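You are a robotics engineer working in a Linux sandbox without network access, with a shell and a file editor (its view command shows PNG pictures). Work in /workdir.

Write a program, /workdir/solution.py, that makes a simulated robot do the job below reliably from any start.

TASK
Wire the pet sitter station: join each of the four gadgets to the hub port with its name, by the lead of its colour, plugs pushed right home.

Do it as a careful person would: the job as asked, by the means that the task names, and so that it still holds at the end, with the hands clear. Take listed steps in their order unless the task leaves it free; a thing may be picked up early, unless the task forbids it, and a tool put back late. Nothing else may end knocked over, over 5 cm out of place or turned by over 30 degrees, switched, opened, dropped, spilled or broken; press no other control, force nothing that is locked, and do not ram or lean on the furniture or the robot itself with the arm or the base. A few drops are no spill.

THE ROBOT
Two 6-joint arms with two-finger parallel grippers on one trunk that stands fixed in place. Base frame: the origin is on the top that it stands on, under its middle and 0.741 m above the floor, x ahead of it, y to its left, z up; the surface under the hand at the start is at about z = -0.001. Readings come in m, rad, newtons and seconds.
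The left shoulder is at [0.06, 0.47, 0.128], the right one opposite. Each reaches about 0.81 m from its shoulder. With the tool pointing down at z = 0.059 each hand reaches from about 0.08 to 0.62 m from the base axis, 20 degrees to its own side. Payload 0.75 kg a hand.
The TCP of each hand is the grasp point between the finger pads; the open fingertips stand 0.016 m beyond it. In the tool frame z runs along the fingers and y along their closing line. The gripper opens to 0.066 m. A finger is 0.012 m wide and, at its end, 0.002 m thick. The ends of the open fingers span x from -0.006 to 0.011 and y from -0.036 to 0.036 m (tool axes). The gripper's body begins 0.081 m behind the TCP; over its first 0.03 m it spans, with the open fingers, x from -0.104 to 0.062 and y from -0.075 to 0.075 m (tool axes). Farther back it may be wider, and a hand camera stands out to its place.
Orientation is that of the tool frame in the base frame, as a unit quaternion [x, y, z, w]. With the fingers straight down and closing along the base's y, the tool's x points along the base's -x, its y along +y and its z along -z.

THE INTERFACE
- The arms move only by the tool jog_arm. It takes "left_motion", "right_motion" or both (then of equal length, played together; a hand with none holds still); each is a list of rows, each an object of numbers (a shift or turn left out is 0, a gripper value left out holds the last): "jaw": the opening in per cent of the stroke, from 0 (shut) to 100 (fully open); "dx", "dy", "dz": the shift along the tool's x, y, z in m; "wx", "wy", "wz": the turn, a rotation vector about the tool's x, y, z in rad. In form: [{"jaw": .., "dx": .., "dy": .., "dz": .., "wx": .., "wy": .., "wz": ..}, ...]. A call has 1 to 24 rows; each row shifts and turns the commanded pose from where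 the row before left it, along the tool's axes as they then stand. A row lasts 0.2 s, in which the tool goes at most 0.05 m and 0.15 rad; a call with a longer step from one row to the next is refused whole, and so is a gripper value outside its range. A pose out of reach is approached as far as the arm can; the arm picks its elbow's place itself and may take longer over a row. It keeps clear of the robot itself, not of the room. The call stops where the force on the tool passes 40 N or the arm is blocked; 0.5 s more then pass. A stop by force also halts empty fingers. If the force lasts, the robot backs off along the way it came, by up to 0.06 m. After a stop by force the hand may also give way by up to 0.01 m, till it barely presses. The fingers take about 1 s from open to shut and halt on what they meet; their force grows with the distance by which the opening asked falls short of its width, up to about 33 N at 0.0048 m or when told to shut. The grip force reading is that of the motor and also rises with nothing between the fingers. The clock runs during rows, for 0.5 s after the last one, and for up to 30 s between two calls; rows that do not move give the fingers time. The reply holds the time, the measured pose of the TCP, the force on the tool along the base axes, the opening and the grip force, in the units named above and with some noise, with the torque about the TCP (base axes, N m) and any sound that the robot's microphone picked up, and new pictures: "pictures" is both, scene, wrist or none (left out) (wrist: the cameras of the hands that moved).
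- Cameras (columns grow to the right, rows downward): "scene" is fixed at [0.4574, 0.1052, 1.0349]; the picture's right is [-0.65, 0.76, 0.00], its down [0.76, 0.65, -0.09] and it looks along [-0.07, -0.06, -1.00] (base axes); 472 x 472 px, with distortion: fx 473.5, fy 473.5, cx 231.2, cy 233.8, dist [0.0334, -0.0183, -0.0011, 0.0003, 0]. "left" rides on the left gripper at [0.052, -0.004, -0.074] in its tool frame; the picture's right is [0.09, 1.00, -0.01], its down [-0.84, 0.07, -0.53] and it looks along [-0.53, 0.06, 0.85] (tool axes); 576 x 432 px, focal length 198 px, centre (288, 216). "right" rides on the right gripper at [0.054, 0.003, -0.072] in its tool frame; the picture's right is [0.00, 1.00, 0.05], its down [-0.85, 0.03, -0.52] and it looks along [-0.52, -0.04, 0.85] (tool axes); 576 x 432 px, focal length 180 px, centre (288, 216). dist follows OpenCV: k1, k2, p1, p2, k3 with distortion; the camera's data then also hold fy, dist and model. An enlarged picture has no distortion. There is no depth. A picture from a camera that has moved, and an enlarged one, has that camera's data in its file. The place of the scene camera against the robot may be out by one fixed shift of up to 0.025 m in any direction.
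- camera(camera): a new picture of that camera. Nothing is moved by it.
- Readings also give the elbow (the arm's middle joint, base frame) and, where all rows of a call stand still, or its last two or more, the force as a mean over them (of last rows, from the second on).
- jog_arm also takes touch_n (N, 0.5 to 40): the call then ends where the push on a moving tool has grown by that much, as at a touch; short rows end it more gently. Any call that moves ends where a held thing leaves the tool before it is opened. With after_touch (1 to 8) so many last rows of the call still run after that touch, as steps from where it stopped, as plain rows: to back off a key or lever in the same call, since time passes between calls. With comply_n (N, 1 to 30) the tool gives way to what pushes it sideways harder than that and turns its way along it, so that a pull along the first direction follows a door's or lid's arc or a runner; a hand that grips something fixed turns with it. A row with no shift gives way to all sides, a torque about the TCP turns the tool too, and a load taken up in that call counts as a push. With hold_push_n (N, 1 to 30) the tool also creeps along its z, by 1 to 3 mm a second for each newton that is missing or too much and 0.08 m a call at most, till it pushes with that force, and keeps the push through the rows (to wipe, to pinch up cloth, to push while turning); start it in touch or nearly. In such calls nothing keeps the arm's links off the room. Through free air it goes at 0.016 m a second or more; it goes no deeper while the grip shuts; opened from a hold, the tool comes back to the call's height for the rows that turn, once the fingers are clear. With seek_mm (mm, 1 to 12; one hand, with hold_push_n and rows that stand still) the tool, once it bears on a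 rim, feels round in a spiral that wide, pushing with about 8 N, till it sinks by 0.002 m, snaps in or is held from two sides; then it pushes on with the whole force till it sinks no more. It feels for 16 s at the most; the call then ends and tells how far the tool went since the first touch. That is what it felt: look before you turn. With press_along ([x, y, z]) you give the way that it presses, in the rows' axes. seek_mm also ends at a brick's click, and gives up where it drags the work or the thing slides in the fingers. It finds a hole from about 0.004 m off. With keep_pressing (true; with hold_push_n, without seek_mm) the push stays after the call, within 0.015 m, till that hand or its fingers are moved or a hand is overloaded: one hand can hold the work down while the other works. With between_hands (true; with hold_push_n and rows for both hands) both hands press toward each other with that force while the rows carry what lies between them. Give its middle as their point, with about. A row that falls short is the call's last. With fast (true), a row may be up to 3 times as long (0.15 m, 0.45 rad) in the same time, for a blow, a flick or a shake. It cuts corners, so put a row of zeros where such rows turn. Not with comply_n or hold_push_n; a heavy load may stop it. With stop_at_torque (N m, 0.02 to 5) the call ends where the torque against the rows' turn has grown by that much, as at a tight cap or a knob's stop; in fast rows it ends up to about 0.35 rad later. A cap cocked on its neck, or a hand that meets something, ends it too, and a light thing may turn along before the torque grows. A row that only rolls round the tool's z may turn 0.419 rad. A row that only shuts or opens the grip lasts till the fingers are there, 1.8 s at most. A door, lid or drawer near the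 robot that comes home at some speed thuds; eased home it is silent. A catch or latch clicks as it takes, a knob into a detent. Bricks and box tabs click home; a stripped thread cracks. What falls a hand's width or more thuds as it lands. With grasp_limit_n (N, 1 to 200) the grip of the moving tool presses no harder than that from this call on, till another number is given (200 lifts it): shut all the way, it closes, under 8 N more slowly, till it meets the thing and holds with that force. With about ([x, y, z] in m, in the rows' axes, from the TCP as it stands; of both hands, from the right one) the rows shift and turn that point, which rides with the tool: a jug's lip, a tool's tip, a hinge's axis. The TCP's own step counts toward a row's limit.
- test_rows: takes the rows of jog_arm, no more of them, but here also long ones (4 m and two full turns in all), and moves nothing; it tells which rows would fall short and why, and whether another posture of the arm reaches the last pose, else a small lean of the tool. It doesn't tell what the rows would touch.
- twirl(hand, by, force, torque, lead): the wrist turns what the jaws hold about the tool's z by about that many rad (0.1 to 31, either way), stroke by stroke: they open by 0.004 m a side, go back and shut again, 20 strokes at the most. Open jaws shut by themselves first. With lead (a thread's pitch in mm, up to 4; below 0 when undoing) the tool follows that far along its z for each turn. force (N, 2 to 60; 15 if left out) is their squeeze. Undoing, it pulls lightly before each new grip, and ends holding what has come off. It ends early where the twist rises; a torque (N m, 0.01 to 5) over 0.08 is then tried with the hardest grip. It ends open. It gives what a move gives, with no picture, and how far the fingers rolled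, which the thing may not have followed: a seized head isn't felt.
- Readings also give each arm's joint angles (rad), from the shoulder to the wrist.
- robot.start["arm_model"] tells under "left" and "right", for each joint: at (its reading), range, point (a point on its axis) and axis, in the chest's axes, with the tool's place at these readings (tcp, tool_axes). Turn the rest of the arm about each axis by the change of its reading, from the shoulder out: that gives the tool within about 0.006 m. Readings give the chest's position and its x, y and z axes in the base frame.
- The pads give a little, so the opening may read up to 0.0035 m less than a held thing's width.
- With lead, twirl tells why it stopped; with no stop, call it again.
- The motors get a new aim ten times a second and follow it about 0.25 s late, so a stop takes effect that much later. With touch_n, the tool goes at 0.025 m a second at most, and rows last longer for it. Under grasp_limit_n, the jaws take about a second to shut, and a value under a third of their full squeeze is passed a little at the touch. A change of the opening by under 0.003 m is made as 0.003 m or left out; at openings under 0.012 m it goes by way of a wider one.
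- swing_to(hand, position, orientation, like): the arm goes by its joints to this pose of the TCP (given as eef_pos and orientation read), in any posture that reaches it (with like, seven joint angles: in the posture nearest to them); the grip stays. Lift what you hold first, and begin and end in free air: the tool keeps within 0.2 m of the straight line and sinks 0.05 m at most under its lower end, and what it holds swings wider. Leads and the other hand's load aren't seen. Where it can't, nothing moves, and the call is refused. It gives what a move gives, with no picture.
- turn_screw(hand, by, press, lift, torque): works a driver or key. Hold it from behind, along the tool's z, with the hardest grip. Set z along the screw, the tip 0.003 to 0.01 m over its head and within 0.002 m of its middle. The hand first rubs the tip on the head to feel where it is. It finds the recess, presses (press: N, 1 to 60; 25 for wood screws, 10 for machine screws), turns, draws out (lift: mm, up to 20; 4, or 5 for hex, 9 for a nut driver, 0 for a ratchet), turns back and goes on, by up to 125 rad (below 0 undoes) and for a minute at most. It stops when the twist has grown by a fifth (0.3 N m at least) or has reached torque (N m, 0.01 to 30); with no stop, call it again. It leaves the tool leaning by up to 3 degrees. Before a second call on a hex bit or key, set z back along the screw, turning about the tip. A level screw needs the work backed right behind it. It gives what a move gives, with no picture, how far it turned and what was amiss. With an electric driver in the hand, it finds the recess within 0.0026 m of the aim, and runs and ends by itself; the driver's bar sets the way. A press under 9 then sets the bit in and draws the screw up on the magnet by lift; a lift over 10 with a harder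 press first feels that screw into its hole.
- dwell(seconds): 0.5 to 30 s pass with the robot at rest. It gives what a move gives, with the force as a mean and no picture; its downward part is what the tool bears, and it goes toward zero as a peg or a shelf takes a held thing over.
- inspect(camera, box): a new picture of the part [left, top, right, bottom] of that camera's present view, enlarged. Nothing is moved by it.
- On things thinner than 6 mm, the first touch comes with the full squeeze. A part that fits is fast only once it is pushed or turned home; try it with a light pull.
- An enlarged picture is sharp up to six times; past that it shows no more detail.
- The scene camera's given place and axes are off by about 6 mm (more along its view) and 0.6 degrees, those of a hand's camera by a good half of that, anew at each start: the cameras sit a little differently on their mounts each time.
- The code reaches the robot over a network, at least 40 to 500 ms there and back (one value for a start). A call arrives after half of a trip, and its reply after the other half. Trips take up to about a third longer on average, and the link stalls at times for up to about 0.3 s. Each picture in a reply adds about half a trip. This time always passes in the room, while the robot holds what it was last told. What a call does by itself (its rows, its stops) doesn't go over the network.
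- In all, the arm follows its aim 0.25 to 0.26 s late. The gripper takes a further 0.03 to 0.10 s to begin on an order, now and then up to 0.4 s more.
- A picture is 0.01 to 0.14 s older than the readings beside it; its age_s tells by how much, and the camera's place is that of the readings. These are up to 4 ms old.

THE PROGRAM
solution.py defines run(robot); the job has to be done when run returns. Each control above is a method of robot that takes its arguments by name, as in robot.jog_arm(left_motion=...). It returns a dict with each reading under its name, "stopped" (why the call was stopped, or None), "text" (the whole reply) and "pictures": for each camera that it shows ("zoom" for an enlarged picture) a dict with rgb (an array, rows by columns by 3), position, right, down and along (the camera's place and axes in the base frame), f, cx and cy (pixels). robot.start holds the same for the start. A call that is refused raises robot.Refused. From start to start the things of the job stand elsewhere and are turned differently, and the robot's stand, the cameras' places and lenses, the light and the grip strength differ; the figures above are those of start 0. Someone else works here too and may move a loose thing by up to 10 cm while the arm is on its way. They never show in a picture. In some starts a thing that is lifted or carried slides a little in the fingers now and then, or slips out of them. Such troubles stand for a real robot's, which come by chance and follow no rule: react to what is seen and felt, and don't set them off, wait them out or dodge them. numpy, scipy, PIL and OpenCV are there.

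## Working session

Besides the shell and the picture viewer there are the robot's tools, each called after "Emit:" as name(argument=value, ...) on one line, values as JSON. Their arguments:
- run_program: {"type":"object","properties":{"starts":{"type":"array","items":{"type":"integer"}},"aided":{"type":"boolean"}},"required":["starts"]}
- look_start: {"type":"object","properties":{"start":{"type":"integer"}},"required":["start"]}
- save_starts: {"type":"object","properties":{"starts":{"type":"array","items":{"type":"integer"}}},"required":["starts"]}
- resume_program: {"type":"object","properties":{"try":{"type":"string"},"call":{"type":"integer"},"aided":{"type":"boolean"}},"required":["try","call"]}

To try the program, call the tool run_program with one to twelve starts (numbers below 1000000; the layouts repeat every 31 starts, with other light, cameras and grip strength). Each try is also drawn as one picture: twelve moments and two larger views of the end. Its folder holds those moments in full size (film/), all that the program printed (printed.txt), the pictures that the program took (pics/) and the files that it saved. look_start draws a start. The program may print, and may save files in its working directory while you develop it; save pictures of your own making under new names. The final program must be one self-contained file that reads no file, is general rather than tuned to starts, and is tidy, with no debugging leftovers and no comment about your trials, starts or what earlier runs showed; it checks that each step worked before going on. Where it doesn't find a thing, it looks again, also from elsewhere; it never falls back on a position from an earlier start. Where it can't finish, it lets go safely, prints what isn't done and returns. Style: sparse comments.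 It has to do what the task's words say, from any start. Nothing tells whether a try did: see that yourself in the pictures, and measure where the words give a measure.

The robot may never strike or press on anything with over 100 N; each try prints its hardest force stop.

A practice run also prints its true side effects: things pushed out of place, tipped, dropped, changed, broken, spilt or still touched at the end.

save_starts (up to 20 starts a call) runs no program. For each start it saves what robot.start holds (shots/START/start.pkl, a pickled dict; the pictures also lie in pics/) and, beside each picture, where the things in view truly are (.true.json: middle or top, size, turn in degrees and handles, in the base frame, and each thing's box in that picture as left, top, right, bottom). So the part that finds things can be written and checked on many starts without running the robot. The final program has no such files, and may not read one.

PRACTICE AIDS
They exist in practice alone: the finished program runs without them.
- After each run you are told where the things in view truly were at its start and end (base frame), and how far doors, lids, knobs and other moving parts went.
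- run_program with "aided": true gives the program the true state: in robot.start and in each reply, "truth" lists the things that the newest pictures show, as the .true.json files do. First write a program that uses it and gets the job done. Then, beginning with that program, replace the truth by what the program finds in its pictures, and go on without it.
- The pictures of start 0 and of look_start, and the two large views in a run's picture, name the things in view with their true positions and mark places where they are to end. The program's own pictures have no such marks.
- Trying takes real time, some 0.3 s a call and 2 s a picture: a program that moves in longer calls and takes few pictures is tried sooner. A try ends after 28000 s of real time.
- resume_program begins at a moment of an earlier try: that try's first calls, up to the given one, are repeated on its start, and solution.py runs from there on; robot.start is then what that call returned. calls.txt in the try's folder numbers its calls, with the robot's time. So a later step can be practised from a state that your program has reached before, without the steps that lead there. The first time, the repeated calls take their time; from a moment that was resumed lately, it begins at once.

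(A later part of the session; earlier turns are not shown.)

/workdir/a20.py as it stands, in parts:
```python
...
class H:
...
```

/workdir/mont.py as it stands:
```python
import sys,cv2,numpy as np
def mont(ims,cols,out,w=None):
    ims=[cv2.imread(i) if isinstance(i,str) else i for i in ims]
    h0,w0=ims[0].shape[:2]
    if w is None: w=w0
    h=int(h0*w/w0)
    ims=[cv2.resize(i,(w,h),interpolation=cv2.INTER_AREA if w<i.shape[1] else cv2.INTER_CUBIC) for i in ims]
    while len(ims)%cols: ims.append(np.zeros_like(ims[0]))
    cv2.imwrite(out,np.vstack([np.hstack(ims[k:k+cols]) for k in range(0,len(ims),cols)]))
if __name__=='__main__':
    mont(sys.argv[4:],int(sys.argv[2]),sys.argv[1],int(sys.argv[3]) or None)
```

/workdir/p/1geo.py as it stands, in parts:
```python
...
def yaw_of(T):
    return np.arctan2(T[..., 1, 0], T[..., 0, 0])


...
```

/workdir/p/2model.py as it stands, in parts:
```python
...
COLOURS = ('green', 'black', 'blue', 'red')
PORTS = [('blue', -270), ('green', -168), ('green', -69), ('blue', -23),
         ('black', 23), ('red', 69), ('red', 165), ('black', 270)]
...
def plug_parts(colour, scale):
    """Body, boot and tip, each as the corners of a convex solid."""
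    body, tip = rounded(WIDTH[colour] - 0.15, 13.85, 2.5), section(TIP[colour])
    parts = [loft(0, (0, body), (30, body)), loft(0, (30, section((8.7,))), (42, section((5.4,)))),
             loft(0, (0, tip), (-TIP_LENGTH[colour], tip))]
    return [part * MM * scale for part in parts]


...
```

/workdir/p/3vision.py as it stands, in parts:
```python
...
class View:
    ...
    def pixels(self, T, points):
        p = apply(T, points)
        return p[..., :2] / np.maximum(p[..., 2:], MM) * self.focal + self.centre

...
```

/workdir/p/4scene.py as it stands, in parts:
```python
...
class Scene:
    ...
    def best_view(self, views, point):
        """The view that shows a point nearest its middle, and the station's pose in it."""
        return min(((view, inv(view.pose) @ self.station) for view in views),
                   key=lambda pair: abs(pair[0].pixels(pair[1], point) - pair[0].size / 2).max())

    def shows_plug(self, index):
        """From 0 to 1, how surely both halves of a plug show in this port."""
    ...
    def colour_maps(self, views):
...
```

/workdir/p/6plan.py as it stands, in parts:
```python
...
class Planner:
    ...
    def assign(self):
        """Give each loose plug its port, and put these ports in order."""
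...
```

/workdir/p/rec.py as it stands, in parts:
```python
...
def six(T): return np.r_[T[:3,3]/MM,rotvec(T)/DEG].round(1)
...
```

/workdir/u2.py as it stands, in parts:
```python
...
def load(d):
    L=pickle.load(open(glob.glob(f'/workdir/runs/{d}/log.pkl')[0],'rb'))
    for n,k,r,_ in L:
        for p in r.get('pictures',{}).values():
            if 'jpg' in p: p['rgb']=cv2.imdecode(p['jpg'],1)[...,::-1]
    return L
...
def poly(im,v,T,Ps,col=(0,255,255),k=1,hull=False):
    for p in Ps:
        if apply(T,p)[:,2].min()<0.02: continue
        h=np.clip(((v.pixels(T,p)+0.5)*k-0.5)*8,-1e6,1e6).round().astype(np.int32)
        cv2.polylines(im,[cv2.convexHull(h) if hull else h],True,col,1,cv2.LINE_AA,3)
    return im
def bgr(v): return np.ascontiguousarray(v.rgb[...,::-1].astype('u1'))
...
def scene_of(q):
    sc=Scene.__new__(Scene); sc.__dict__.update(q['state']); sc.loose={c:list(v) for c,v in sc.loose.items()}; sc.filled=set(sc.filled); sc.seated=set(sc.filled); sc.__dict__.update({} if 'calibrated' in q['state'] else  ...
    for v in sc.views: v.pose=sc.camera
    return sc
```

```bash
cd /workdir && cat p/3vision.py; cat u2.py; cat lg lb; ls runs | tail -20
```

```text
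# ---------------------------------------------------------------- fitting shapes to pictures

class View:
    def __init__(self, picture):
        self.rgb = picture['rgb'].astype(np.float32)
        self.size = np.array(self.rgb.shape[1::-1])
        self.focal = picture['f']
        self.centre = np.array([picture['cx'], picture['cy']]) - 0.5
        u, _, v = np.linalg.svd(np.column_stack([picture['right'], picture['down'], picture['along']]))
        self.pose = shift(*picture['position'])
        self.pose[:3, :3] = u @ v
        self.free = np.ones(self.rgb.shape[:2], np.float32)

    def pixels(self, T, points):
        p = apply(T, points)
        return p[..., :2] / np.maximum(p[..., 2:], MM) * self.focal + self.centre

    def per_mm(self, T, point):
        return self.focal * MM / max(apply(T, point)[2], 0.05)

    def cover(self, T, parts, grow=0):
        mask = np.zeros(self.rgb.shape[:2], np.uint8)
        for part in parts:
            hull = cv2.convexHull(np.clip(self.pixels(T, part), -2e4, 2e4).round().astype(np.int32))
            cv2.fillConvexPoly(mask, hull, 1)
            cv2.polylines(mask, [hull], True, 1, int(2 * grow + 1))
        return mask

    def hide(self, T, parts, grow):
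        self.free = self.free * (1 - self.cover(T, parts, grow))

    def hide_other_leads(self, colour):
        hues = lead_colours(cv2.GaussianBlur(self.rgb, (0, 0), 1.5), np.median(self.rgb[self.free > 0], axis=0))
        mask = np.any([hues[other] > 0.7 for other in COLOURS if other not in (colour, 'black')], axis=0).astype(np.uint8)
        self.free = self.free * (1 - cv2.dilate(cv2.erode(mask, np.ones((5, 5))), np.ones((13, 13))))

    def darkness(self):
        return -np.log(cv2.GaussianBlur(self.rgb.mean(2), (0, 0), 0.7) + 25)

    def logarithm(self):
        return np.log(cv2.GaussianBlur(self.rgb, (0, 0), 0.8) + 20)

    def tint(self, colour):
        r, g, b = self.logarithm().transpose(2, 0, 1)
        return {'red': r - g, 'blue': b - r, 'green': 1.5 * (g - r), 'black': -1.5 * np.max([r, g, b + 0.3], 0)}[colour]

    def trace(self, T, polygons, gap):
        """Points about gap pixels apart along closed polygons, with their normals in the picture."""
        points, normals = [np.zeros((0, 3))], [np.zeros((0, 2))]
        for polygon in polygons:
            loop = np.vstack([polygon, polygon[:1]])
            step = np.diff(self.pixels(T, loop), axis=0)
            length = norm(step, axis=1) + 1e-9
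            run = np.r_[0, np.cumsum(length)]
            count = int(np.clip(run[-1] / gap, 4, 1500))
            at = (np.arange(count) + 0.5) * run[-1] / count
            i = np.searchsorted(run, at, 'right') - 1
            t = ((at - run[i]) / length[i])[:, None]
            points.append(loop[i] * (1 - t) + loop[i + 1] * t)
            normals.append(step[i, ::-1] * (-1, 1) / length[i, None])
        return np.vstack(points), np.vstack(normals)

    def silhouette(self, T, parts, gap):
        hulls = [cv2.convexHull(self.pixels(T, p).astype(np.float32), None, True, False)[:, 0] for p in parts]
        return self.trace(T, [part[hull] for part, hull in zip(parts, hulls)], gap)


def lead_colours(rgb, ground):
    """How surely, from 0 to 1, each pixel has each lead's colour, given the colour of the board."""
    r, g, b = np.moveaxis(np.log((rgb + 8) / (ground + 8)), -1, 0)
    hues = {'red': (r - g - 0.3) / 0.4, 'blue': np.minimum((b - r - 0.35) / 0.4, (b - g - 0.1) / 0.2),
            'green': np.minimum((g - r - 0.15) / 0.25, (g - b + 0.05) / 0.15)}
    hues = {colour: np.clip(value, 0, 1) for colour, value in hues.items()}
    hues['black'] = np.clip((-r - 0.5) / 0.35, 0, 1) * np.clip((b - r + 0.15) / 0.15, 0, 1)
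    hues['black'] *= np.clip(1 - 2 * np.maximum(hues['red'], np.maximum(hues['green'], hues['blue'] - 0.4)), 0, 1)
    return {colour: value.astype(np.float32) for colour, value in hues.items()}


def sample(image, uv):
    grid = np.asarray(uv, np.float32).reshape(-1, uv.shape[-2], 2)
    return cv2.remap(image, grid, None, cv2.INTER_LINEAR).reshape(uv.shape[:-1] + image.shape[2:])


def nearest_edges(image, uv, normals, reach):
    """Offset and strength of the best fall in value along each normal (in colour: of any change)."""
    at = np.arange(-np.ceil(reach) - 2, np.ceil(reach) + 2.1)
    profile = sample(image, uv[:, None] + at[:, None] * normals[:, None])
    fall = profile[:, :-2] - profile[:, 2:]
    if fall.ndim == 3:
        fall = norm(fall, axis=2)
    peaks = fall[:, 1:-1] * (fall[:, 1:-1] >= np.maximum(fall[:, :-2], fall[:, 2:]))
    k = np.argmax(peaks / (1 + (at[2:-2] / reach) ** 2), 1)
    i = np.arange(len(k))
    a, b, c = fall[i, k], fall[i, k + 1], fall[i, k + 2]
    return at[k + 2] + np.clip(0.5 * (a - c) / np.minimum(a - 2 * b + c, -1e-9), -1, 1), np.maximum(peaks[i, k], 0)


def solve(residual, weight, x, rounds=4):
    """Robust least squares; x is in units of its prior spread."""
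    unit = np.eye(len(x))
    for _ in range(rounds):
        r = residual(x)
        J = np.column_stack([(residual(x + 1e-3 * e) - r) / 1e-3 for e in unit])
        w = weight / (1 + r * r)
        x = x - np.linalg.solve((J.T * w) @ J + unit, J.T @ (w * r) + x)
    return x


def edge_maps(image, free, shrink, pad):
    """For 16 directions, how clearly the value falls that way at each pixel."""
    gy, gx = np.gradient(cv2.GaussianBlur(image, (0, 0), 0.5 * shrink)[::shrink, ::shrink])
    size = np.hypot(gx, gy) + 1e-6
    maps = []
    for a in np.arange(16) * np.pi / 8:
        m = (np.maximum(-(gx * np.cos(a) + gy * np.sin(a)) / size, 0) ** 4 * np.minimum(size / 0.08, 1)).astype('f4')
        maps.append(np.pad((0.5 * (m + cv2.dilate(m, np.ones((3, 3)))) - 0.2) * free[::shrink, ::shrink], pad))
    return maps


def best_shift(maps, uv, normals, reach):
    """The shift of an outline, within reach, that matches the edge maps (padded by twice that) best."""
    span = 2 * reach + 1
    score = np.zeros((span, span), np.float32)
    ways = np.round(np.arctan2(normals[:, 1], normals[:, 0]) * 8 / np.pi).astype(int) % 16
    for (u, v), way in zip((np.round(uv).astype(int) + reach).tolist(), ways):
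        if 0 <= u <= maps[0].shape[1] - span and 0 <= v <= maps[0].shape[0] - span:
            score += maps[way][v:v + span, u:u + span]
    v, u = np.unravel_index(score.argmax(), score.shape)
    return score[v, u], np.array([u, v]) - reach


def fit(view, image, outline, guess, pivot, spread, within):
    """Pose of a shape in the camera's frame, and the share of its outline that the picture shows there.

    outline(T, gap, fine) gives its points and normals; it is sought up to within mm from the guess.
    """
    per_mm = view.per_mm(guess, pivot)

    def pose(x):
        return nudge(guess, x * spread, pivot)

    def refine(x):
        for reach in np.maximum(np.array([1.8, 1.0, 0.7, 0.5]) * per_mm, 1.5):
            points, normals = outline(pose(x), max(0.5 * per_mm, 1.5), per_mm > 4 or reach < max(1.5 * per_mm, 1.6))
            uv = view.pixels(pose(x), points)
            seen = sample(view.free, uv) > 0.99 if len(uv) else np.zeros(0, bool)
            if seen.sum() < 25:
                return 0.0, x
            points, normals, uv = points[seen], normals[seen], uv[seen]
            offset, strength = nearest_edges(image, uv, normals, reach)
            weight = np.minimum(strength / 0.15, 1) ** 2
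            x = solve(lambda y: (((view.pixels(pose(y), points) - uv) * normals).sum(1) - offset) / (0.35 * reach),
                      0.3 * weight, x, 3)
        return np.mean(weight * (abs(offset) < 0.6 * reach)), x

    quality, best = refine(np.zeros(6))
    points, normals = outline(guess, 1.5 * per_mm, per_mm > 2)
    if quality > 0.85 or not len(points):
        return pose(best), quality
    shrink = max(1, int(per_mm / 1.7))
    reach = int(within * per_mm / shrink) + 1
    maps = edge_maps(image, view.free, shrink, 2 * reach)
    trials = []
    for x in np.random.default_rng(0).normal(size=(30 + 10 * int(within), 6)) * (0.9, 0.3, 0.9, 0.9, 0.6, 0.9):
        uv = view.pixels(pose(x), points)
        score, offset = best_shift(maps, uv / shrink, normals, reach)
        trials.append((score, uv + offset * shrink))
    for _, uv in sorted(trials, key=lambda trial: -trial[0])[:6]:
        weight = 100 * np.repeat(sample(view.free, uv), 2)
        found = refine(solve(lambda y: (view.pixels(pose(y), points) - uv).ravel() / (20 * per_mm), weight, np.zeros(6)))
        if found[0] > quality:
            quality, best = found
        if quality > 0.85:
            break
    return pose(best), quality


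def fit_face(view, guess, scale, y, spread, within):
    """The station's pose from the marks on its face around y."""
    def outline(T, gap, fine):
        marks = []
        for colour, at in PORTS:
            middle = np.array([0, at, PORT_Z]) * MM * scale
            inside = np.abs(view.pixels(T, middle) - view.size / 2) < view.size / 2 + 25 * view.per_mm(T, middle)
            if inside.all() and apply(T, middle)[2] > 0.05 and inv(T)[0, 3] > 0.035:
                marks += port_marks(colour, at, scale, fine and view.per_mm(T, middle) > 1.5)
        return view.trace(T, marks, gap)
    return fit(view, view.darkness(), outline, guess, np.array([0, y, 0.04]), spread, within)


def fit_plug(view, guess, scale, colour, spread, within):
    body, boot, _ = plug_parts(colour, scale)

    def outline(T, gap, fine):
        found = []
        for part, other in ((body, boot), (boot, body)):
            points, normals = view.silhouette(T, [part], gap)
            outer = sample(view.cover(T, [other], 1), view.pixels(T, points)) == 0
            # From behind, a black boot also stands out against its own body.
            outer |= part is boot and colour == 'black' and fine and inv(T)[0, 3] > 0.045 and T[2, 3] < 0.2
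            outer &= points[:, 0] < 41 * MM * scale
            found.append((points[outer], normals[outer]))
        return [np.vstack(column) for column in zip(*found)]
    return fit(view, view.tint(colour), outline, guess, np.array([0.015, 0, 0]), spread, within)


def fit_tilted_plug(view, guess, scale, colour, spread, within, rolls=(0, -30, 30, 90, -60, 60)):
    """The same for a plug that may be pitched or rolled far from the guess."""
    rolls = rolls[:3] if len(TIP[colour]) == 1 else rolls
    best = (-1, guess, 0)
    for pitch, roll in sorted(itertools.product((0, -18, 18, -36), rolls), key=norm):
        tilted = nudge(guess, np.r_[0, 0, 0, 0, pitch, 0] * DEG, np.array([0.02, 0, 0])) @ turn('x', roll * DEG)
        pose, quality = fit_plug(view, tilted, scale, colour, spread, within)
        best = max(best, (quality - 0.017 * np.hypot(pitch, roll) ** 0.5, pose, quality), key=lambda found: found[0])
        if best[0] > 0.76:
            break
    return best[1:]


def fit_mount(view, mount, opening):
    """The hand camera's pose on the tool, set right by where it sees the fingers."""
    image, T = view.darkness(), inv(mount)
    points, normals = view.silhouette(T, finger_parts(opening)[:2], 2)
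    points, normals = points[points[:, 2] > -0.02], normals[points[:, 2] > -0.02]
    offsets = np.column_stack(combinations(*[np.arange(-10, 11)] * 3)) * MM
    uv = view.pixels(T, points[None, ::2] - offsets[:, None])
    contrast = sample(image, uv - 2 * normals[::2]) - sample(image, uv + 2 * normals[::2])
    x = offsets[np.minimum(contrast, 0.6).mean(1).argmax()] / 0.004
    for reach in (4, 2, 2):
        uv = view.pixels(T, points - 0.004 * x)
        offset, strength = nearest_edges(image, uv, normals, reach)
        x = solve(lambda y: (((view.pixels(T, points - 0.004 * y) - uv) * normals).sum(1) - offset) / 0.4,
                  strength > 0.1, x)
    return shift(*0.004 * x) @ mount


def spread_of(mm, degrees):
    return np.r_[np.ones(3) * mm * MM, np.ones(3) * degrees * DEG]
import glob,json,pickle,time,sys
for _f in sorted(glob.glob('/workdir/p/[1-8]*.py')): exec(compile(open(_f).read(),_f,'exec'))
from mont import mont
np.set_printoptions(precision=3,suppress=True,linewidth=200)
def say(*a): pass
def mark(**k): pass
def load(d):
    L=pickle.load(open(glob.glob(f'/workdir/runs/{d}/log.pkl')[0],'rb'))
    for n,k,r,_ in L:
        for p in r.get('pictures',{}).values():
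            if 'jpg' in p: p['rgb']=cv2.imdecode(p['jpg'],1)[...,::-1]
    return L
def truth(i):
    t=json.load(open(f'/workdir/shots/{i}/pics/000_scene.true.json'))['things']
    st=[x for x in t if x['name'].startswith('pet')][0]; s=st['size'][0]/0.636
    return shift(*st['centre'][:2],st['foot_top_z'][0])@turn('z',(st['yaw']-90)*DEG)@shift(0.0447*s), s, t
def six(T): return np.r_[T[:3,3]/MM,rotvec(T)/DEG].round(1)
def dots(im,v,T,P,col=(0,255,255),k=1):
    for u in ((v.pixels(T,P)+0.5)*k-0.5).round().astype(int):
        if 0<=u[0]<im.shape[1] and 0<=u[1]<im.shape[0]: im[u[1],u[0]]=col
    return im
def poly(im,v,T,Ps,col=(0,255,255),k=1,hull=False):
    for p in Ps:
        if apply(T,p)[:,2].min()<0.02: continue
        h=np.clip(((v.pixels(T,p)+0.5)*k-0.5)*8,-1e6,1e6).round().astype(np.int32)
        cv2.polylines(im,[cv2.convexHull(h) if hull else h],True,col,1,cv2.LINE_AA,3)
    return im
def bgr(v): return np.ascontiguousarray(v.rgb[...,::-1].astype('u1'))
def plot(series,w=300,h=220,title='',line=True):
    im=np.full((h,w,3),255,'u1'); X=np.concatenate([s[0] for s in series]); Y=np.concatenate([s[1] for s in series])
    x0,x1,y0,y1=X.min(),X.max(),Y.min(),Y.max()
    for (x,y),c in zip(series,[(255,0,0),(0,0,255),(0,150,0),(0,0,0),(200,0,200),(0,160,200)]*9):
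        p=np.c_[10+(np.array(x)-x0)/(x1-x0+1e-9)*(w-20),h-15-(np.array(y)-y0)/(y1-y0+1e-9)*(h-35)].round().astype('i4')
        if line: cv2.polylines(im,[p],False,c,1,cv2.LINE_AA)
        for q in p: cv2.circle(im,tuple(map(int,q)),2,c,-1)
    cv2.putText(im,'%s x[%.3g,%.3g] y[%.3g,%.3g]'%(title,x0,x1,y0,y1),(2,12),0,0.4,(0,0,0)); return im
def unjpg(p): return View(dict(p,rgb=cv2.imdecode(p['jpg'],1)[...,::-1]))
def scene_of(q):
    sc=Scene.__new__(Scene); sc.__dict__.update(q['state']); sc.loose={c:list(v) for c,v in sc.loose.items()}; sc.filled=set(sc.filled); sc.seated=set(sc.filled); sc.__dict__.update({} if 'calibrated' in q['state'] else dict(calibrated=False)); sc.views=[unjpg(p) for p in q['pics']]
    for v in sc.views: v.pose=sc.camera
    return sc
#!/bin/bash
# ./lg [-a] RUN...  (-a: with the # lines)
F='^[0-9]* #'; if [ "$1" = -a ]; then F='^$'; shift; fi
for r in "$@"; do for d in /workdir/runs/$r; do echo "## ${d##*/}"; grep -v "$F" $d/log.txt | tr -s ' ' | sed 's/\[ /[/g; s/ \]/]/g; s/\. / /g; s/\.\]/]/g; s/-0 /0 /g'; done; done
#!/bin/bash
# ./lb RUN [from to]: brief log
./lg "$1" | awk -v a=${2:-0} -v b=${3:-99999} '$1=="##" || ($1>=a && $1<=b)' | grep -v -E " laid | face 0| bearings" | sed -E 's/ push [^ ]+ .* ([0-9p]+:[^ ]+ (True|False))/ push \1/; s/^[0-9]+ (held|line|push|plug|in |withdraw)/\1/' | tr '\n' ';' | sed -E 's/;([0-9]+ ==|##)/\n\1/g; s/ == / /g'; echo
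021_start40
021_start41
021_start8
022_start14
022_start19
022_start40
022_start8
023_start40
024_start40
025_start40
026_start1
026_start20
026_start33
026_start44
026_start48
026_start54
026_start58
026_start6
026_start60
026_start72
```

```bash
cd /workdir && ./lb 026_start44; cat show.py sv.py; cat a34.py
```

```text
## 026_start44;18 places 0 0 0 0 0 0 0 0 5
18 red5 (22,238,11) L-16/>(42,204,0);held 1.00 [-2 0 1 0 -2 -0] in 0/34 w-1.1 up1[0 0 0]
43 black7 (47,7,31) L-8/;plug 0.69 [-1 0 1 0 1 -1];held 0.63 [10 0 -3 2 -8 0] in -10/31 w-1.3 up1[-10 -4 7];line1 0.66 [3 -0.2 0.1 0.6 0.6 -0.1] 382;90 !! sabotage;102 PORTS {7} set() [np.float32(1.0)]
102 black7 (2,252,0) L-16x5/x5;held 0.88 [-1 0 0 0 1 -0] in 0/29 w-1.3 up0[0 0 1];push 22:-9.6 True
147 black4 (88,-88,73) L-12/>(90,216,0);held 0.82 [-1 0 2 0 -5 0] in 0/31 w-1.3 up3[0 1 1]
176 blue0 (77,0,12) L-12/>(42,-83,40);held 0.91 [-3 0 0 0 -2 -0] in -10/33 w-1.2 up3[1 0 -0]
206 blue3 (20,163,4) L-12/;held 0.93 [-1 0 1 0 -3 -0] in 0/33 w-1.2 up0[1 0 0];line1 0.91 [2.1 -0.2 -0.2 0.2 0.5 0.1] 568;248 !! sabotage;261 PORTS {3, 7} {7} [np.float32(0.75)]
261 blue3 (2,-21,0) L-4/;held 0.83 [0 0 0 0 2 0] in 0/31 w-1.2 up-1[0 0 0];push 16:-12.1* True
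305 black4 (85,214,-5) L-8/;held 0.86 [-3 0 2 0 -5 -0] in 16/26 w-0.5 up-1?[2 2 -0];line0 0.91 [3.2 -0.2 -0.6 0.2 -0.5 0.1] 534;push 13:-9.4* True;362 PORTS {4, 7} {3, 4, 7} [np.float32(0.0)];365 searched left 2;367 searched left 1;372 searched right 1;374 searched right 1
376 blue3 (9,-54,-1) L-12z10/;plug 0.53 [28 -21 -10 -1 -38 12];plug 0.61 [2 0 3 -2 3 1];held 0.97 [8 0 -2 0 -2 0] in -10/29 w-1.2 up5[-1 3 -2];398 !! the port does not show;416 searched left 1;418 searched left 0
420 blue0 (63,-24,-2) R-4/>(55,-72,0);held 0.83 [-2 0 0 0 -1 0] in 26/26 w-1.2 up4?[1 0 -0];452 searched left 1;454 searched left 0
456 blue3 (9,-20,6) L-20z-10/x-2;plug 0.94 [-8 13 39 -2 17 0];held 0.75 [-4 0 10 2 -20 3] in 0/35 w+0.3 up36?[0 0 0];470 askew 622 0.0;470 !! the blue plug sits askew in the fingers;477 SOUND pop
490 shove 55 right [-1 0 0]
512 shove 35 left [-1 0.1 0]
528 shove 21 right [0.1 1 0]
548 red5 (38,-48,82) L-4x10/>(42,74,-20);plug 0.86 [14 1 11 2 -2 2];held 0.75 [0 0 0 -2 -4 -0] in 0/24 w-0.7 up10?[-1 -1 3]
579 blue3 (64,-44,34) L-4/;held 0.93 [-2 0 0 1 0 0] in 0/33 w-1.4 up5[0 -1 0];line3 0.89 [3.7 0 -0.2 -0.1 -0.8 -0.3] 548;push 13:-12.3* True
643 red5 (36,70,-2) L-4/;plug 0.92 [2 0 2 0 -12 0];held 0.91 [0 0 1 1 -1 0] in 0/34 w-1.1 up6[-1 1 0];line0 0.89 [2.5 0.1 -0.3 0.1 0.8 -0] 479;684 !! sabotage;696 PORTS {3, 4, 5, 7} {3, 4, 7} [np.float32(1.0)]
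696 red5 (2,64,0) L-12/;held 0.90 [-1 0 0 -1 -2 -1] in 0/32 w-1.1 up0[0 0 0];push 16:-8.6* True
738 green1 (112,-273,26) R-12z-10/;held 0.90 [0 0 1 0 -2 -0] in 0/32 w-1.3 up3[-1 0 1];line0 0.84 [3.4 -0.3 -0.4 0.2 0.7 -0] 463;775 !! sabotage
787 green1 (2,-167,0) R-20/;plug 0.73 [2 11 26 -4 1 -0];held 0.87 [0 0 1 0 -13 -1] in 0/31 w-1.3 up28[0 0 -1];line2 0.92 [3 -0.3 -0.5 0.2 0.2 -0.3] 530;push 16:-13.2* True
854 shove 24 right [-1 0 0]
869 shove 22 right [-1 0 0]
882 shove 22 right [-1 0 0]
895 shove 22 right [-1 0 0]
908 blue0 (46,-72,-6) R-8/;held 0.95 [-4 0 0 1 -3 0] in 26/26 w-1.2 up-1[2 -2 0];line0 0.96 [3 -0.1 -0.6 0.2 0.1 -0.3] 413;push 13:-11.7* True
962 shove 22 right [-1 0 0]
977 green2 (75,-392,30) R0z-20/;held 0.90 [-1 0 1 0 -3 -0] in 0/36 w-1.3 up-2?[0 0 0];line1 0.92 [2.8 0 -0.4 0.1 0.4 -0.1] 525;push 16:-12.7* True
1038 red6 (83,335,-59) Lr-8/>(42,134,-20);held 0.91 [1 0 1 0 -7 0] in 0/34 w-1.1 up2[0 1 -0]
1066 red6 (40,133,-2) L-8/;held 0.97 [-1 0 0 0 -2 0] in 0/34 w-1.1 up2[0 0 1];line0 0.92 [3.3 0 0.2 -0.2 0.9 0.3] 434;push 16:-8.7* True;
from u2 import *
ims=[]
for a in sys.argv[1:]:
    if 'start' in a: L=load(a); s=truth(int(a.split('start')[1])%31)[1]; continue
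    i=int(a)
    while not L[i][2].get('pictures'): i+=1
    for name,c in L[i][2]['pictures'].items():
        v=View(c); im=bgr(v); s=c.get('s',s)
        if 'TS' in c: poly(im,v,c['TS'],sum([port_marks(a,b,s) for a,b in PORTS],[]))
        if 'TP' in c: poly(im,v,c['TP'],plug_parts(c['col'],s),(255,255,0),hull=True)
        cv2.putText(im,str(i),(5,25),0,0.9,(255,255,255),2); ims.append(cv2.copyMakeBorder(im,0,max(0,im.shape[1]*3//4-im.shape[0]),0,max(0,im.shape[0]*4//3-im.shape[1]),0))
mont(ims,min(4,len(ims)),'v/m.png',int(__import__("os").environ.get("W",440)))
# sv.py RUN [first last step]: montage of survey pictures
from u2 import *
fs=sorted(glob.glob(f'runs/{sys.argv[1]}/survey*.jpg'))
a=[int(x) for x in sys.argv[2:]]
if a: fs=fs[slice(*a)]
mont([cv2.imread(f)[:330,:] for f in fs],4,"v/m.png"+'',int(__import__("os").environ.get("W",480))); print(len(fs))
# extract all surveys (3 tiles + state) into a compact file; and first looks at lying plugs
from u2 import *
out=[];looks=[]
for d in sorted(glob.glob('runs/0[12][0-9]_start*/log.pkl')):
    if int(d[5:8]) not in eval(sys.argv[1]): continue
    L=pickle.load(open(d,'rb')); want=False
    for i,(n,k,r,h) in enumerate(L):
        for p in r.get('pictures',{}).values():
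            if 'state' in p and k['camera']=='scene': out.append(dict(run=d[5:-8],i=i,state=p['state'],pics=[L[j][2]['pictures']['zoom'] for j in (i-2,i-1,i)],start=dict(L[0][2]['pictures']['scene'],rgb=None)))
            if 'TP' in p and want: looks.append(dict(p,run=d[5:-8],i=i,hand=h[k['camera']],step=step)); want=False
        if 'step' in r: want=True; step=r['step']
pickle.dump(out,open('surveys.pkl','wb')); pickle.dump(looks,open('looks.pkl','wb')); print(len(out),len(looks))
```

```bash
cd /workdir && python3 a34.py "range(20,27)" && cat > a41.py <<'E'
# shows_plug on all surveys: values for seated / empty ports
from u2 import *
S=pickle.load(open('surveys.pkl','rb')); ims=[]
for q in S:
    if q['run']=='026_start44' and q['i'] in (261,305,362,413,414,449,450,787):
        sc=scene_of(q)
        for idx in ([1] if q['i']==787 else [3]):
            port=sc.port(idx); v,T=sc.best_view(sc.views,port[:3,3]); im=bgr(v)
            u=v.pixels(T@port,np.array([0.015,0,0])).astype(int)
            k=3; im=cv2.resize(im,None,fx=k,fy=k,interpolation=cv2.INTER_CUBIC)
            poly(im,v,T@port,plug_parts(PORTS[idx][0],sc.scale),k=k,hull=True)
            im=im[max(0,(u[1]-90)*k):(u[1]+90)*k,max(0,(u[0]-90)*k):(u[0]+90)*k].copy(); cv2.putText(im,'%d %.2f'%(q['i'],sc.shows_plug(idx)),(5,25),0,0.9,(255,255,255),2); ims.append(im)
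print([q['i'] for q in S if q['run']=='026_start44'])
mont(ims,3,'v/m.png',450)
E
python3 a41.py
```

```text
631 452
[8, 43, 102, 147, 176, 206, 261, 305, 362, 413, 449, 490, 512, 528, 548, 579, 643, 696, 738, 787, 854, 869, 882, 895, 908, 962, 977, 1038, 1066, 1119]
```

View /workdir/v/m.png

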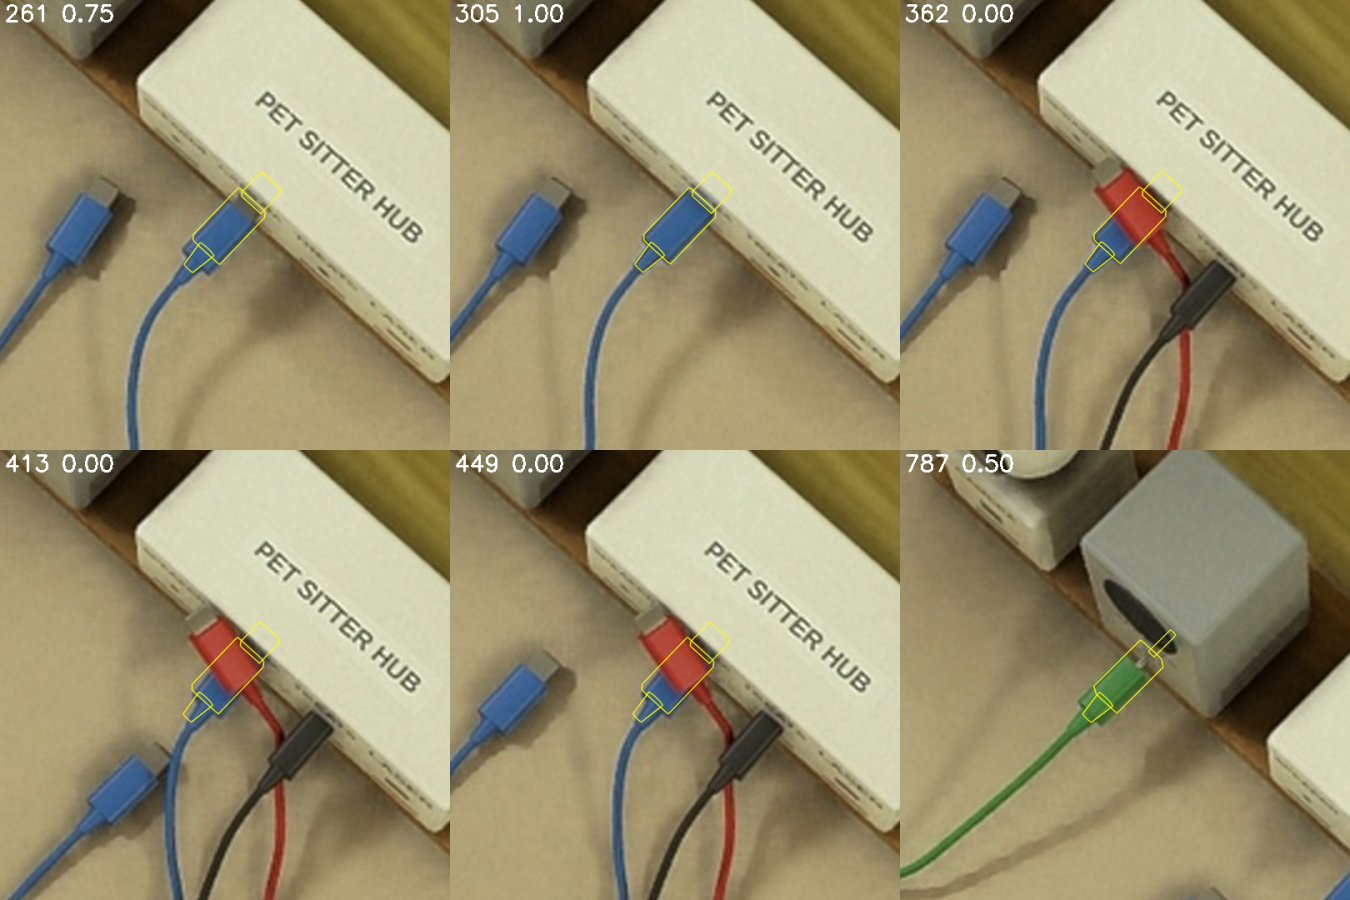

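```bash
cd /workdir && W=700 python3 - <<'E'
from u2 import *
fs=sorted(glob.glob(f'runs/026_start44/survey*.jpg'))
mont([cv2.imread(fs[i])[:330,300:] for i in (0,1,3,4,7,8)],2,"v/m1.png",700)
E
python3 show.py 026_start44 307 309 311 318 325 327 330 335; ./lg -a 026_start44 | awk '$1>=305 && $1<=330'
```

```text
305 #survey q0.93 s0.936 [264 24.1 4 0 0 -4.8] [[1.8, 1.76, 1.53, 1.53], [1.53, 1.12, 0.98], [1.86, 1.55, 1.46], [1.84, 1.82, 1.53, 1.53]]
305 #route 4 [0.2, inf]
305 == black4 (85,214,-5) L-8/
308 face 0.45 [0 0 0 0 0 0]
309 #plug 0.76 [1 9 -3 2 -7 0]
311 #plug 0.73 [-1 -1 0 -1 1 0]
313 #runup [-0.8 -0.5 -0.3] [-6 -5 -2 3 1 -1] [0 1 1 1 0 0]
315 #at [15.8 0 -0.8] [0 -0.3 1]
316 #at [1.5 1.7 -0.3] [3.6 -2.4 -1]
319 held 0.86 [-3 0 2 0 -5 -0] in 16/26 w-0.5 up-1?[2 2 -0]
325 #carry 55 0/0 1/3 1/4 1/5 1/5 2/4
326 #face 1.00 [-1.1 1.9 -3.9 -0.7 0.8 0.2]
326 #hold (-32, -168, 116) [15 60 90] apart 0.056 cost 2.8
```

View /workdir/v/m1.png

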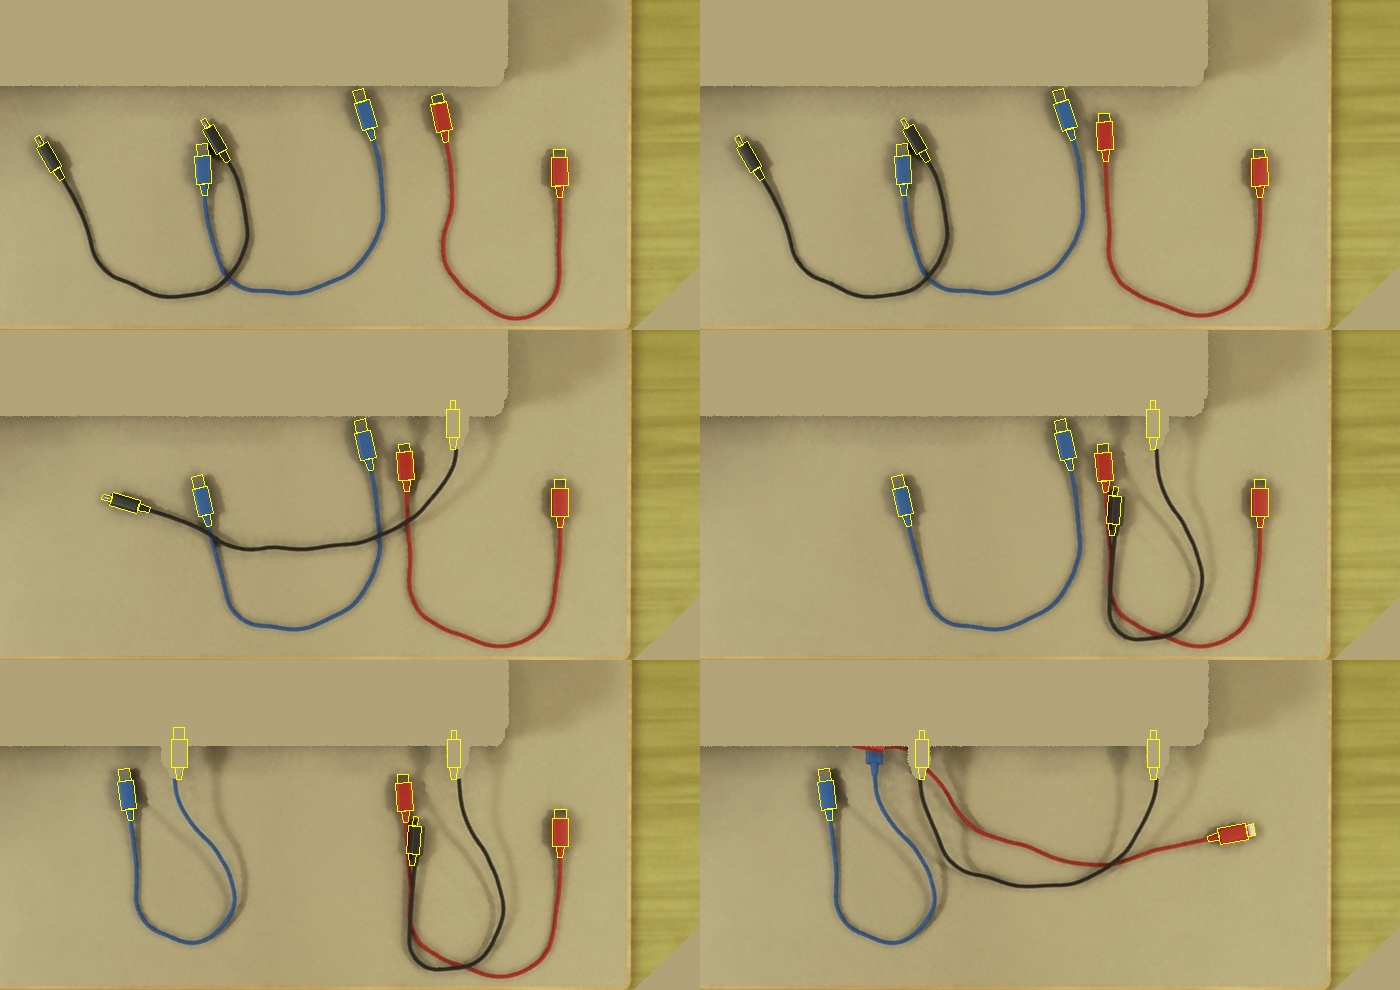

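View /workdir/v/m.png

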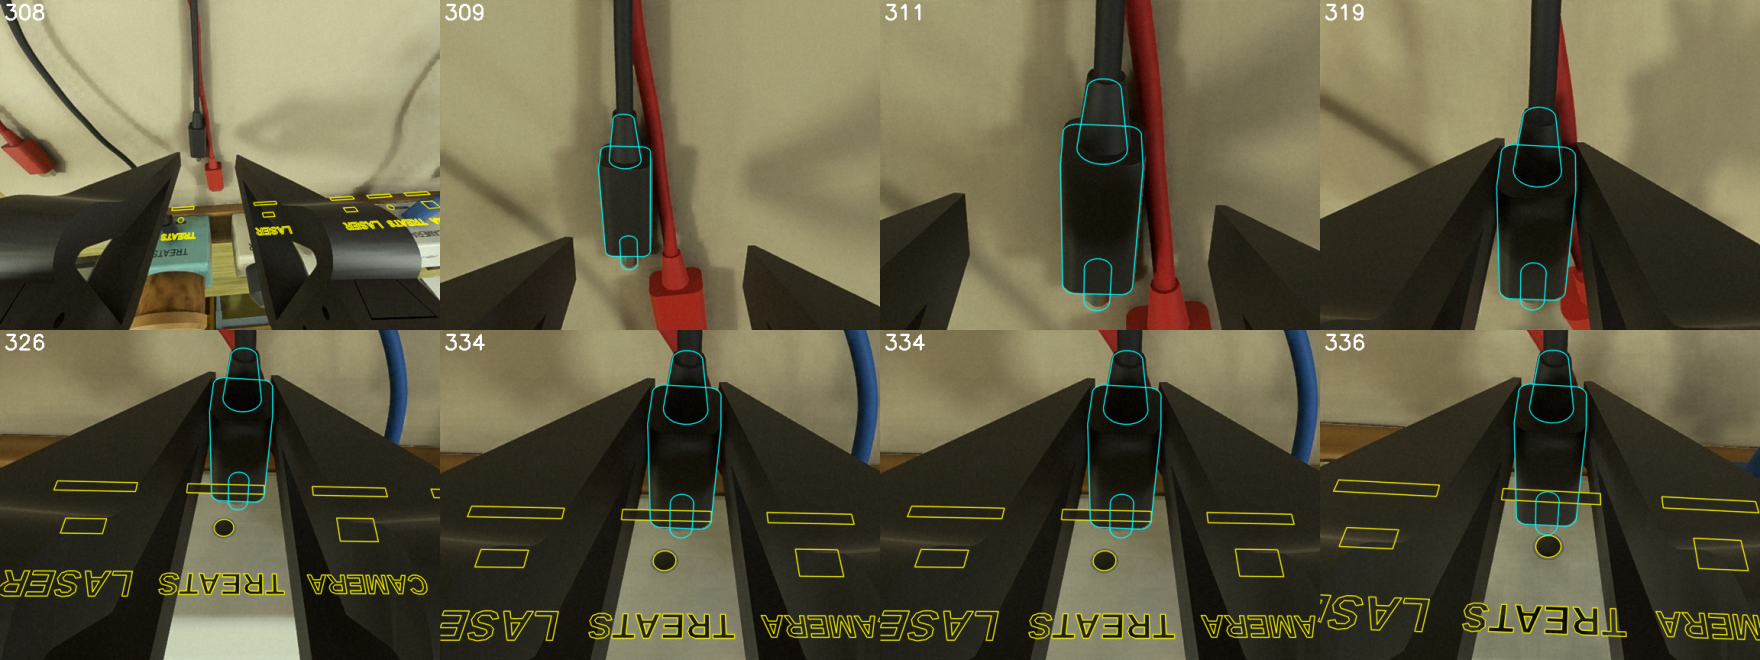

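```bash
cd /workdir && cat a20.py; cat a40.py; ./lg -a 026_start44 | grep -E "route|==" | head -12
```

```text
# offline plan rehearsal: a20.py [layouts]
exec(open("u2.py").read())
def say(*a):
    if a[0]=="places": out.append(','.join(a[1:]))
class H:
    def __init__(s,n): s.name=n; s.side=SIDE[n]; s.mount=shift(0.052,0,-0.074)
    def reading_for(s,T):
        R=turn('y',1.5*DEG)@T; R[...,:3,3]=T[...,:3,3]+(0.005,0,0); return R
def desc(st):
    g=np.argmin(abs(Planner.GRIPS-st.grip).sum((1,2))); f=lambda T:''.join('%s%d'%(c,v) for c,v in zip('xz',six(T)[[3,5]]) if abs(v)>0.5)
    return '%d%s%s%d%s/%s'%(st.port,st.hand.name[0].upper(),'r' if Planner.REVERSE[g] else '',round(Planner.PITCH[g]/DEG),f(st.take),f(st.leave))+('' if st.spot is None else '>(%d,%d,%d)'%tuple(six(st.spot)[[0,1,5]]))
for i in map(int,sys.argv[1:]) if sys.argv[1:] else range(31):
    S,s,t=truth(i+31); sc=Scene.__new__(Scene); sc.station=sc.home=S; sc.calibrated=True; sc.scale=s; sc.filled=sc.seated=set(); pl=Planner(sc,[H('left'),H('right')]); t0=time.time(); out=[]
    sc.loose={c:[inv(S)@shift(*x['centre'][:2],S[2,3]+0.007*s)@turn('z',(x['yaw']-90)*DEG)@shift(-(42-TIP_LENGTH[c])/2000*s) for x in t if x['name']==c+' plug'] for c in COLOURS}
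    def curve(A,B):
        t=np.linspace(0,1,120)[:,None]
        for reach in np.arange(0.02,0.3,0.005):
            a,b,d,c=[apply(T,(0.042+x,0,0))[:2] for T in (A,B) for x in (0,reach)]
            q=(1-t)**3*a+3*t*(1-t)*((1-t)*b+t*c)+t**3*d
            if norm(np.diff(q,axis=0),axis=1).sum()>0.355: break
        return q
    for n in range(40):
        ends={}
        for c in COLOURS:
            P=[sc.port(k) for k in sc.filled if PORTS[k][0]==c]; L=sc.loose[c]
            if P and L:
                span=L[0][1,3]-P[0][1,3]
                if abs(span)>0.3: L[0]=shift(0.122,P[0][1,3]+min(abs(span),0.34)*np.sign(span),0.007)@turn('z',-80*DEG*np.sign(span))
            ends[c]=P+L
        sc.cables={c:np.vstack([curve(*ends[c])]+[apply(p,box(np.arange(0,.031,.005),(-.007,0,.007),(0,)))[:,:2] for p in sc.loose[c]]) for c in COLOURS}
        st=pl.next_task()
        if st is None: break
        if isinstance(st,Shove):
            D=inv(pl.place)@sc.station; sc.station=pl.place; sc.loose={c:[D@p for p in L] for c,L in sc.loose.items()}; out.append('S%d'%round(-sc.middle*1000)); continue
        out.append(desc(st)); L=sc.loose[st.colour]=[p for p in sc.loose[st.colour] if p is not st.plug]
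        if st.spot is not None: L.append(st.spot)
        else: sc.filled.add(st.port)
    print(i,'%.0fs'%(time.time()-t0),len(sc.filled),n,' '.join(out),flush=True)
exec(open("a20.py").read().split("for i in map")[0])
def say(*a): print(*a[2:],end=' | ')
for i,y in ((9,-.09),(19,.105),(19,-.06),(23,.12),(29,.12),(27,.075),(17,-.09),(8,-.09)):
    S,s,t=truth(i+31); sc=Scene.__new__(Scene); sc.scale=s; sc.filled=sc.seated=set(); print(i,y,end=': ')
    for a,b in ((0,y),(y,0)):
        pl=Planner(sc,[H('left'),H('right')]); sc.station=S@shift(-.03,a); pl.place=S@shift(-.03,b); pl.shove()
    print()
18 #route 3 [15.5, inf, 17.1, inf]
18 #route 5 [15.1, inf, 4.1, inf]
18 == red5 (22,238,11) L-16/>(42,204,0)
43 #route 3 [15.5, inf, 27.4, inf]
43 #route 7 [0.0, inf]
43 == black7 (47,7,31) L-8/
102 == black7 (2,252,0) L-16x5/x5
147 #route 4 [63.5, 75.7, 12.6, 17.2]
147 == black4 (88,-88,73) L-12/>(90,216,0)
176 #route 0 [inf, 55.4, 4.5, 5.1]
176 == blue0 (77,0,12) L-12/>(42,-83,40)
206 #route 3 [0.1, inf]
```

```bash
cd /workdir && cat > a42.py <<'E'
# planner on a saved survey: a42.py RUN CALL
exec(open("a20.py").read().split("for i in map")[0])
def say(*a): print(*a)
S=pickle.load(open('surveys.pkl','rb'))
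def planner_at(run,i):
    q=[q for q in S if q['run']==run and q['i']==i][0]
    sc=scene_of(q); sc.seated=set(q['state'].get('seated',sc.filled)); pl=Planner(sc,[H('left'),H('right')])
    later=[p for p in S if p['run']==run and p['state']['places']][0]
    pl.places=later['state']['places']; pl.place=q['state']['place'] if q['state']['place'] is not None else pl.places[7]
    pl.assign(); return sc,pl
E
cat > x3.py <<'E'
exec(open('a42.py').read())
for i in (8,43):
    sc,pl=planner_at('026_start44',i)
    spots,cost,tr=pl.spots(pl.plugs[3],3)
    for k in (cost+tr).argsort()[:5]: print(six(spots[k])[[0,1,5]],cost[k],tr[k])
    m=(abs(spots[:,1,3]-0.09)<0.013)&(abs(yaw_of(spots))<0.1)
    for k in np.flatnonzero(m)[:8]: print('  ',six(spots[k])[[0,1,5]],cost[k],tr[k])
    im=np.zeros((380,1000,3),'u1')
    for c,col in zip(COLOURS,[(0,255,0),(255,255,255),(255,100,0),(0,0,255)]):
        for p in sc.cables[c]: cv2.circle(im,(int(p[1]*1000+500),int(p[0]*1000+80)),1,col,-1)
    cv2.imwrite('v/m.png',im)
E
python3 x3.py
```

```text
[30. 84. 80.] 2.1405232851902785 2.409190909755535
[30. 96. 80.] 2.3664195397210017 15.0
[ 30. 108.  80.] 3.2648896764349855 15.0
[ 30. 120.  80.] 6.378182035194499 15.0
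[ 30. 132.  60.] 6.691123195557233 15.0
   [30. 84.  0.] 26.363465753353452 0.0
   [30. 96.  0.] 26.316354975539966 0.0
   [42. 84.  0.] 25.85349333376904 0.0
   [42. 96.  0.] 25.802254830593302 0.0
   [55. 84.  0.] 25.880678587806187 0.0
   [55. 96.  0.] 25.824223296536896 0.0
   [70. 84.  0.] 25.96160361014137 0.0
   [70. 96.  0.] 25.897449279889347 0.0
[30.  96.1 80. ] 2.366180587658501 15.0
[ 30.  108.1  80. ] 3.363206186346 15.0
[ 30.  132.1  60. ] 7.2554856592889045 15.0
[ 30.  120.1  80. ] 7.737354475603522 15.0
[ 30.  192.1 -60. ] 9.047011602199278 15.0
   [30.  84.1  0. ] 26.36341464937267 0.0
   [30.  96.1  0. ] 26.316293384438087 0.0
   [42.  84.1  0. ] 25.853387103343167 0.0
   [42.  96.1  0. ] 25.802129222427716 0.0
   [55.  84.1  0. ] 25.88052460299643 0.0
   [55.  96.1  0. ] 25.824047885796926 0.0
   [70.  84.1  0. ] 25.961408790804708 0.0
   [70.  96.1  0. ] 25.897237735278896 0.0
```

View /workdir/v/m.png

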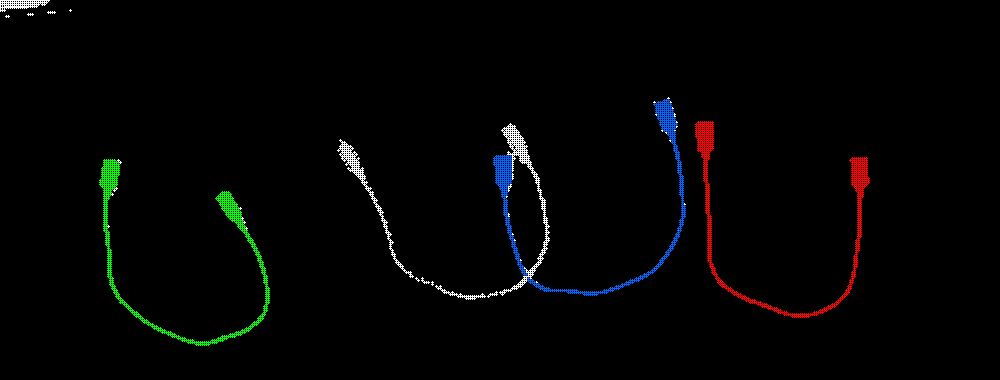

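```bash
cd /workdir && cat > x3.py <<'E'
from u2 import *
S=pickle.load(open('surveys.pkl','rb')); ims=[]; seen=set()
for q in S:
    if q['run'].split('_')[1] in seen: continue
    seen.add(q['run'].split('_')[1])
    sc=scene_of(q); hues=sc.colour_maps(sc.views)
    masks={c:(h[::2,::2]>0.6).astype('f4') for c,h in hues.items()}
    old=masks['black'].copy()
    b=masks['black']*(cv2.dilate(masks['red']+masks['green']+masks['blue'],np.ones((3,3)))==0)
    b=b*(cv2.blur(b,(7,7))>0.1)
    im=np.zeros(b.shape+(3,),'u1'); im[old>0]=(0,255,255); im[b>0]=255; im[masks['red']>0]=(0,0,160); im[masks['green']>0]=(0,130,0); im[masks['blue']>0]=(200,60,0)
    cv2.putText(im,q['run'][9:],(5,15),0,0.5,(255,255,255),1); ims.append(im[20:175])
mont(ims[:18],3,'v/m.png',600)
E
python3 x3.py
```

```text
(no output)
```

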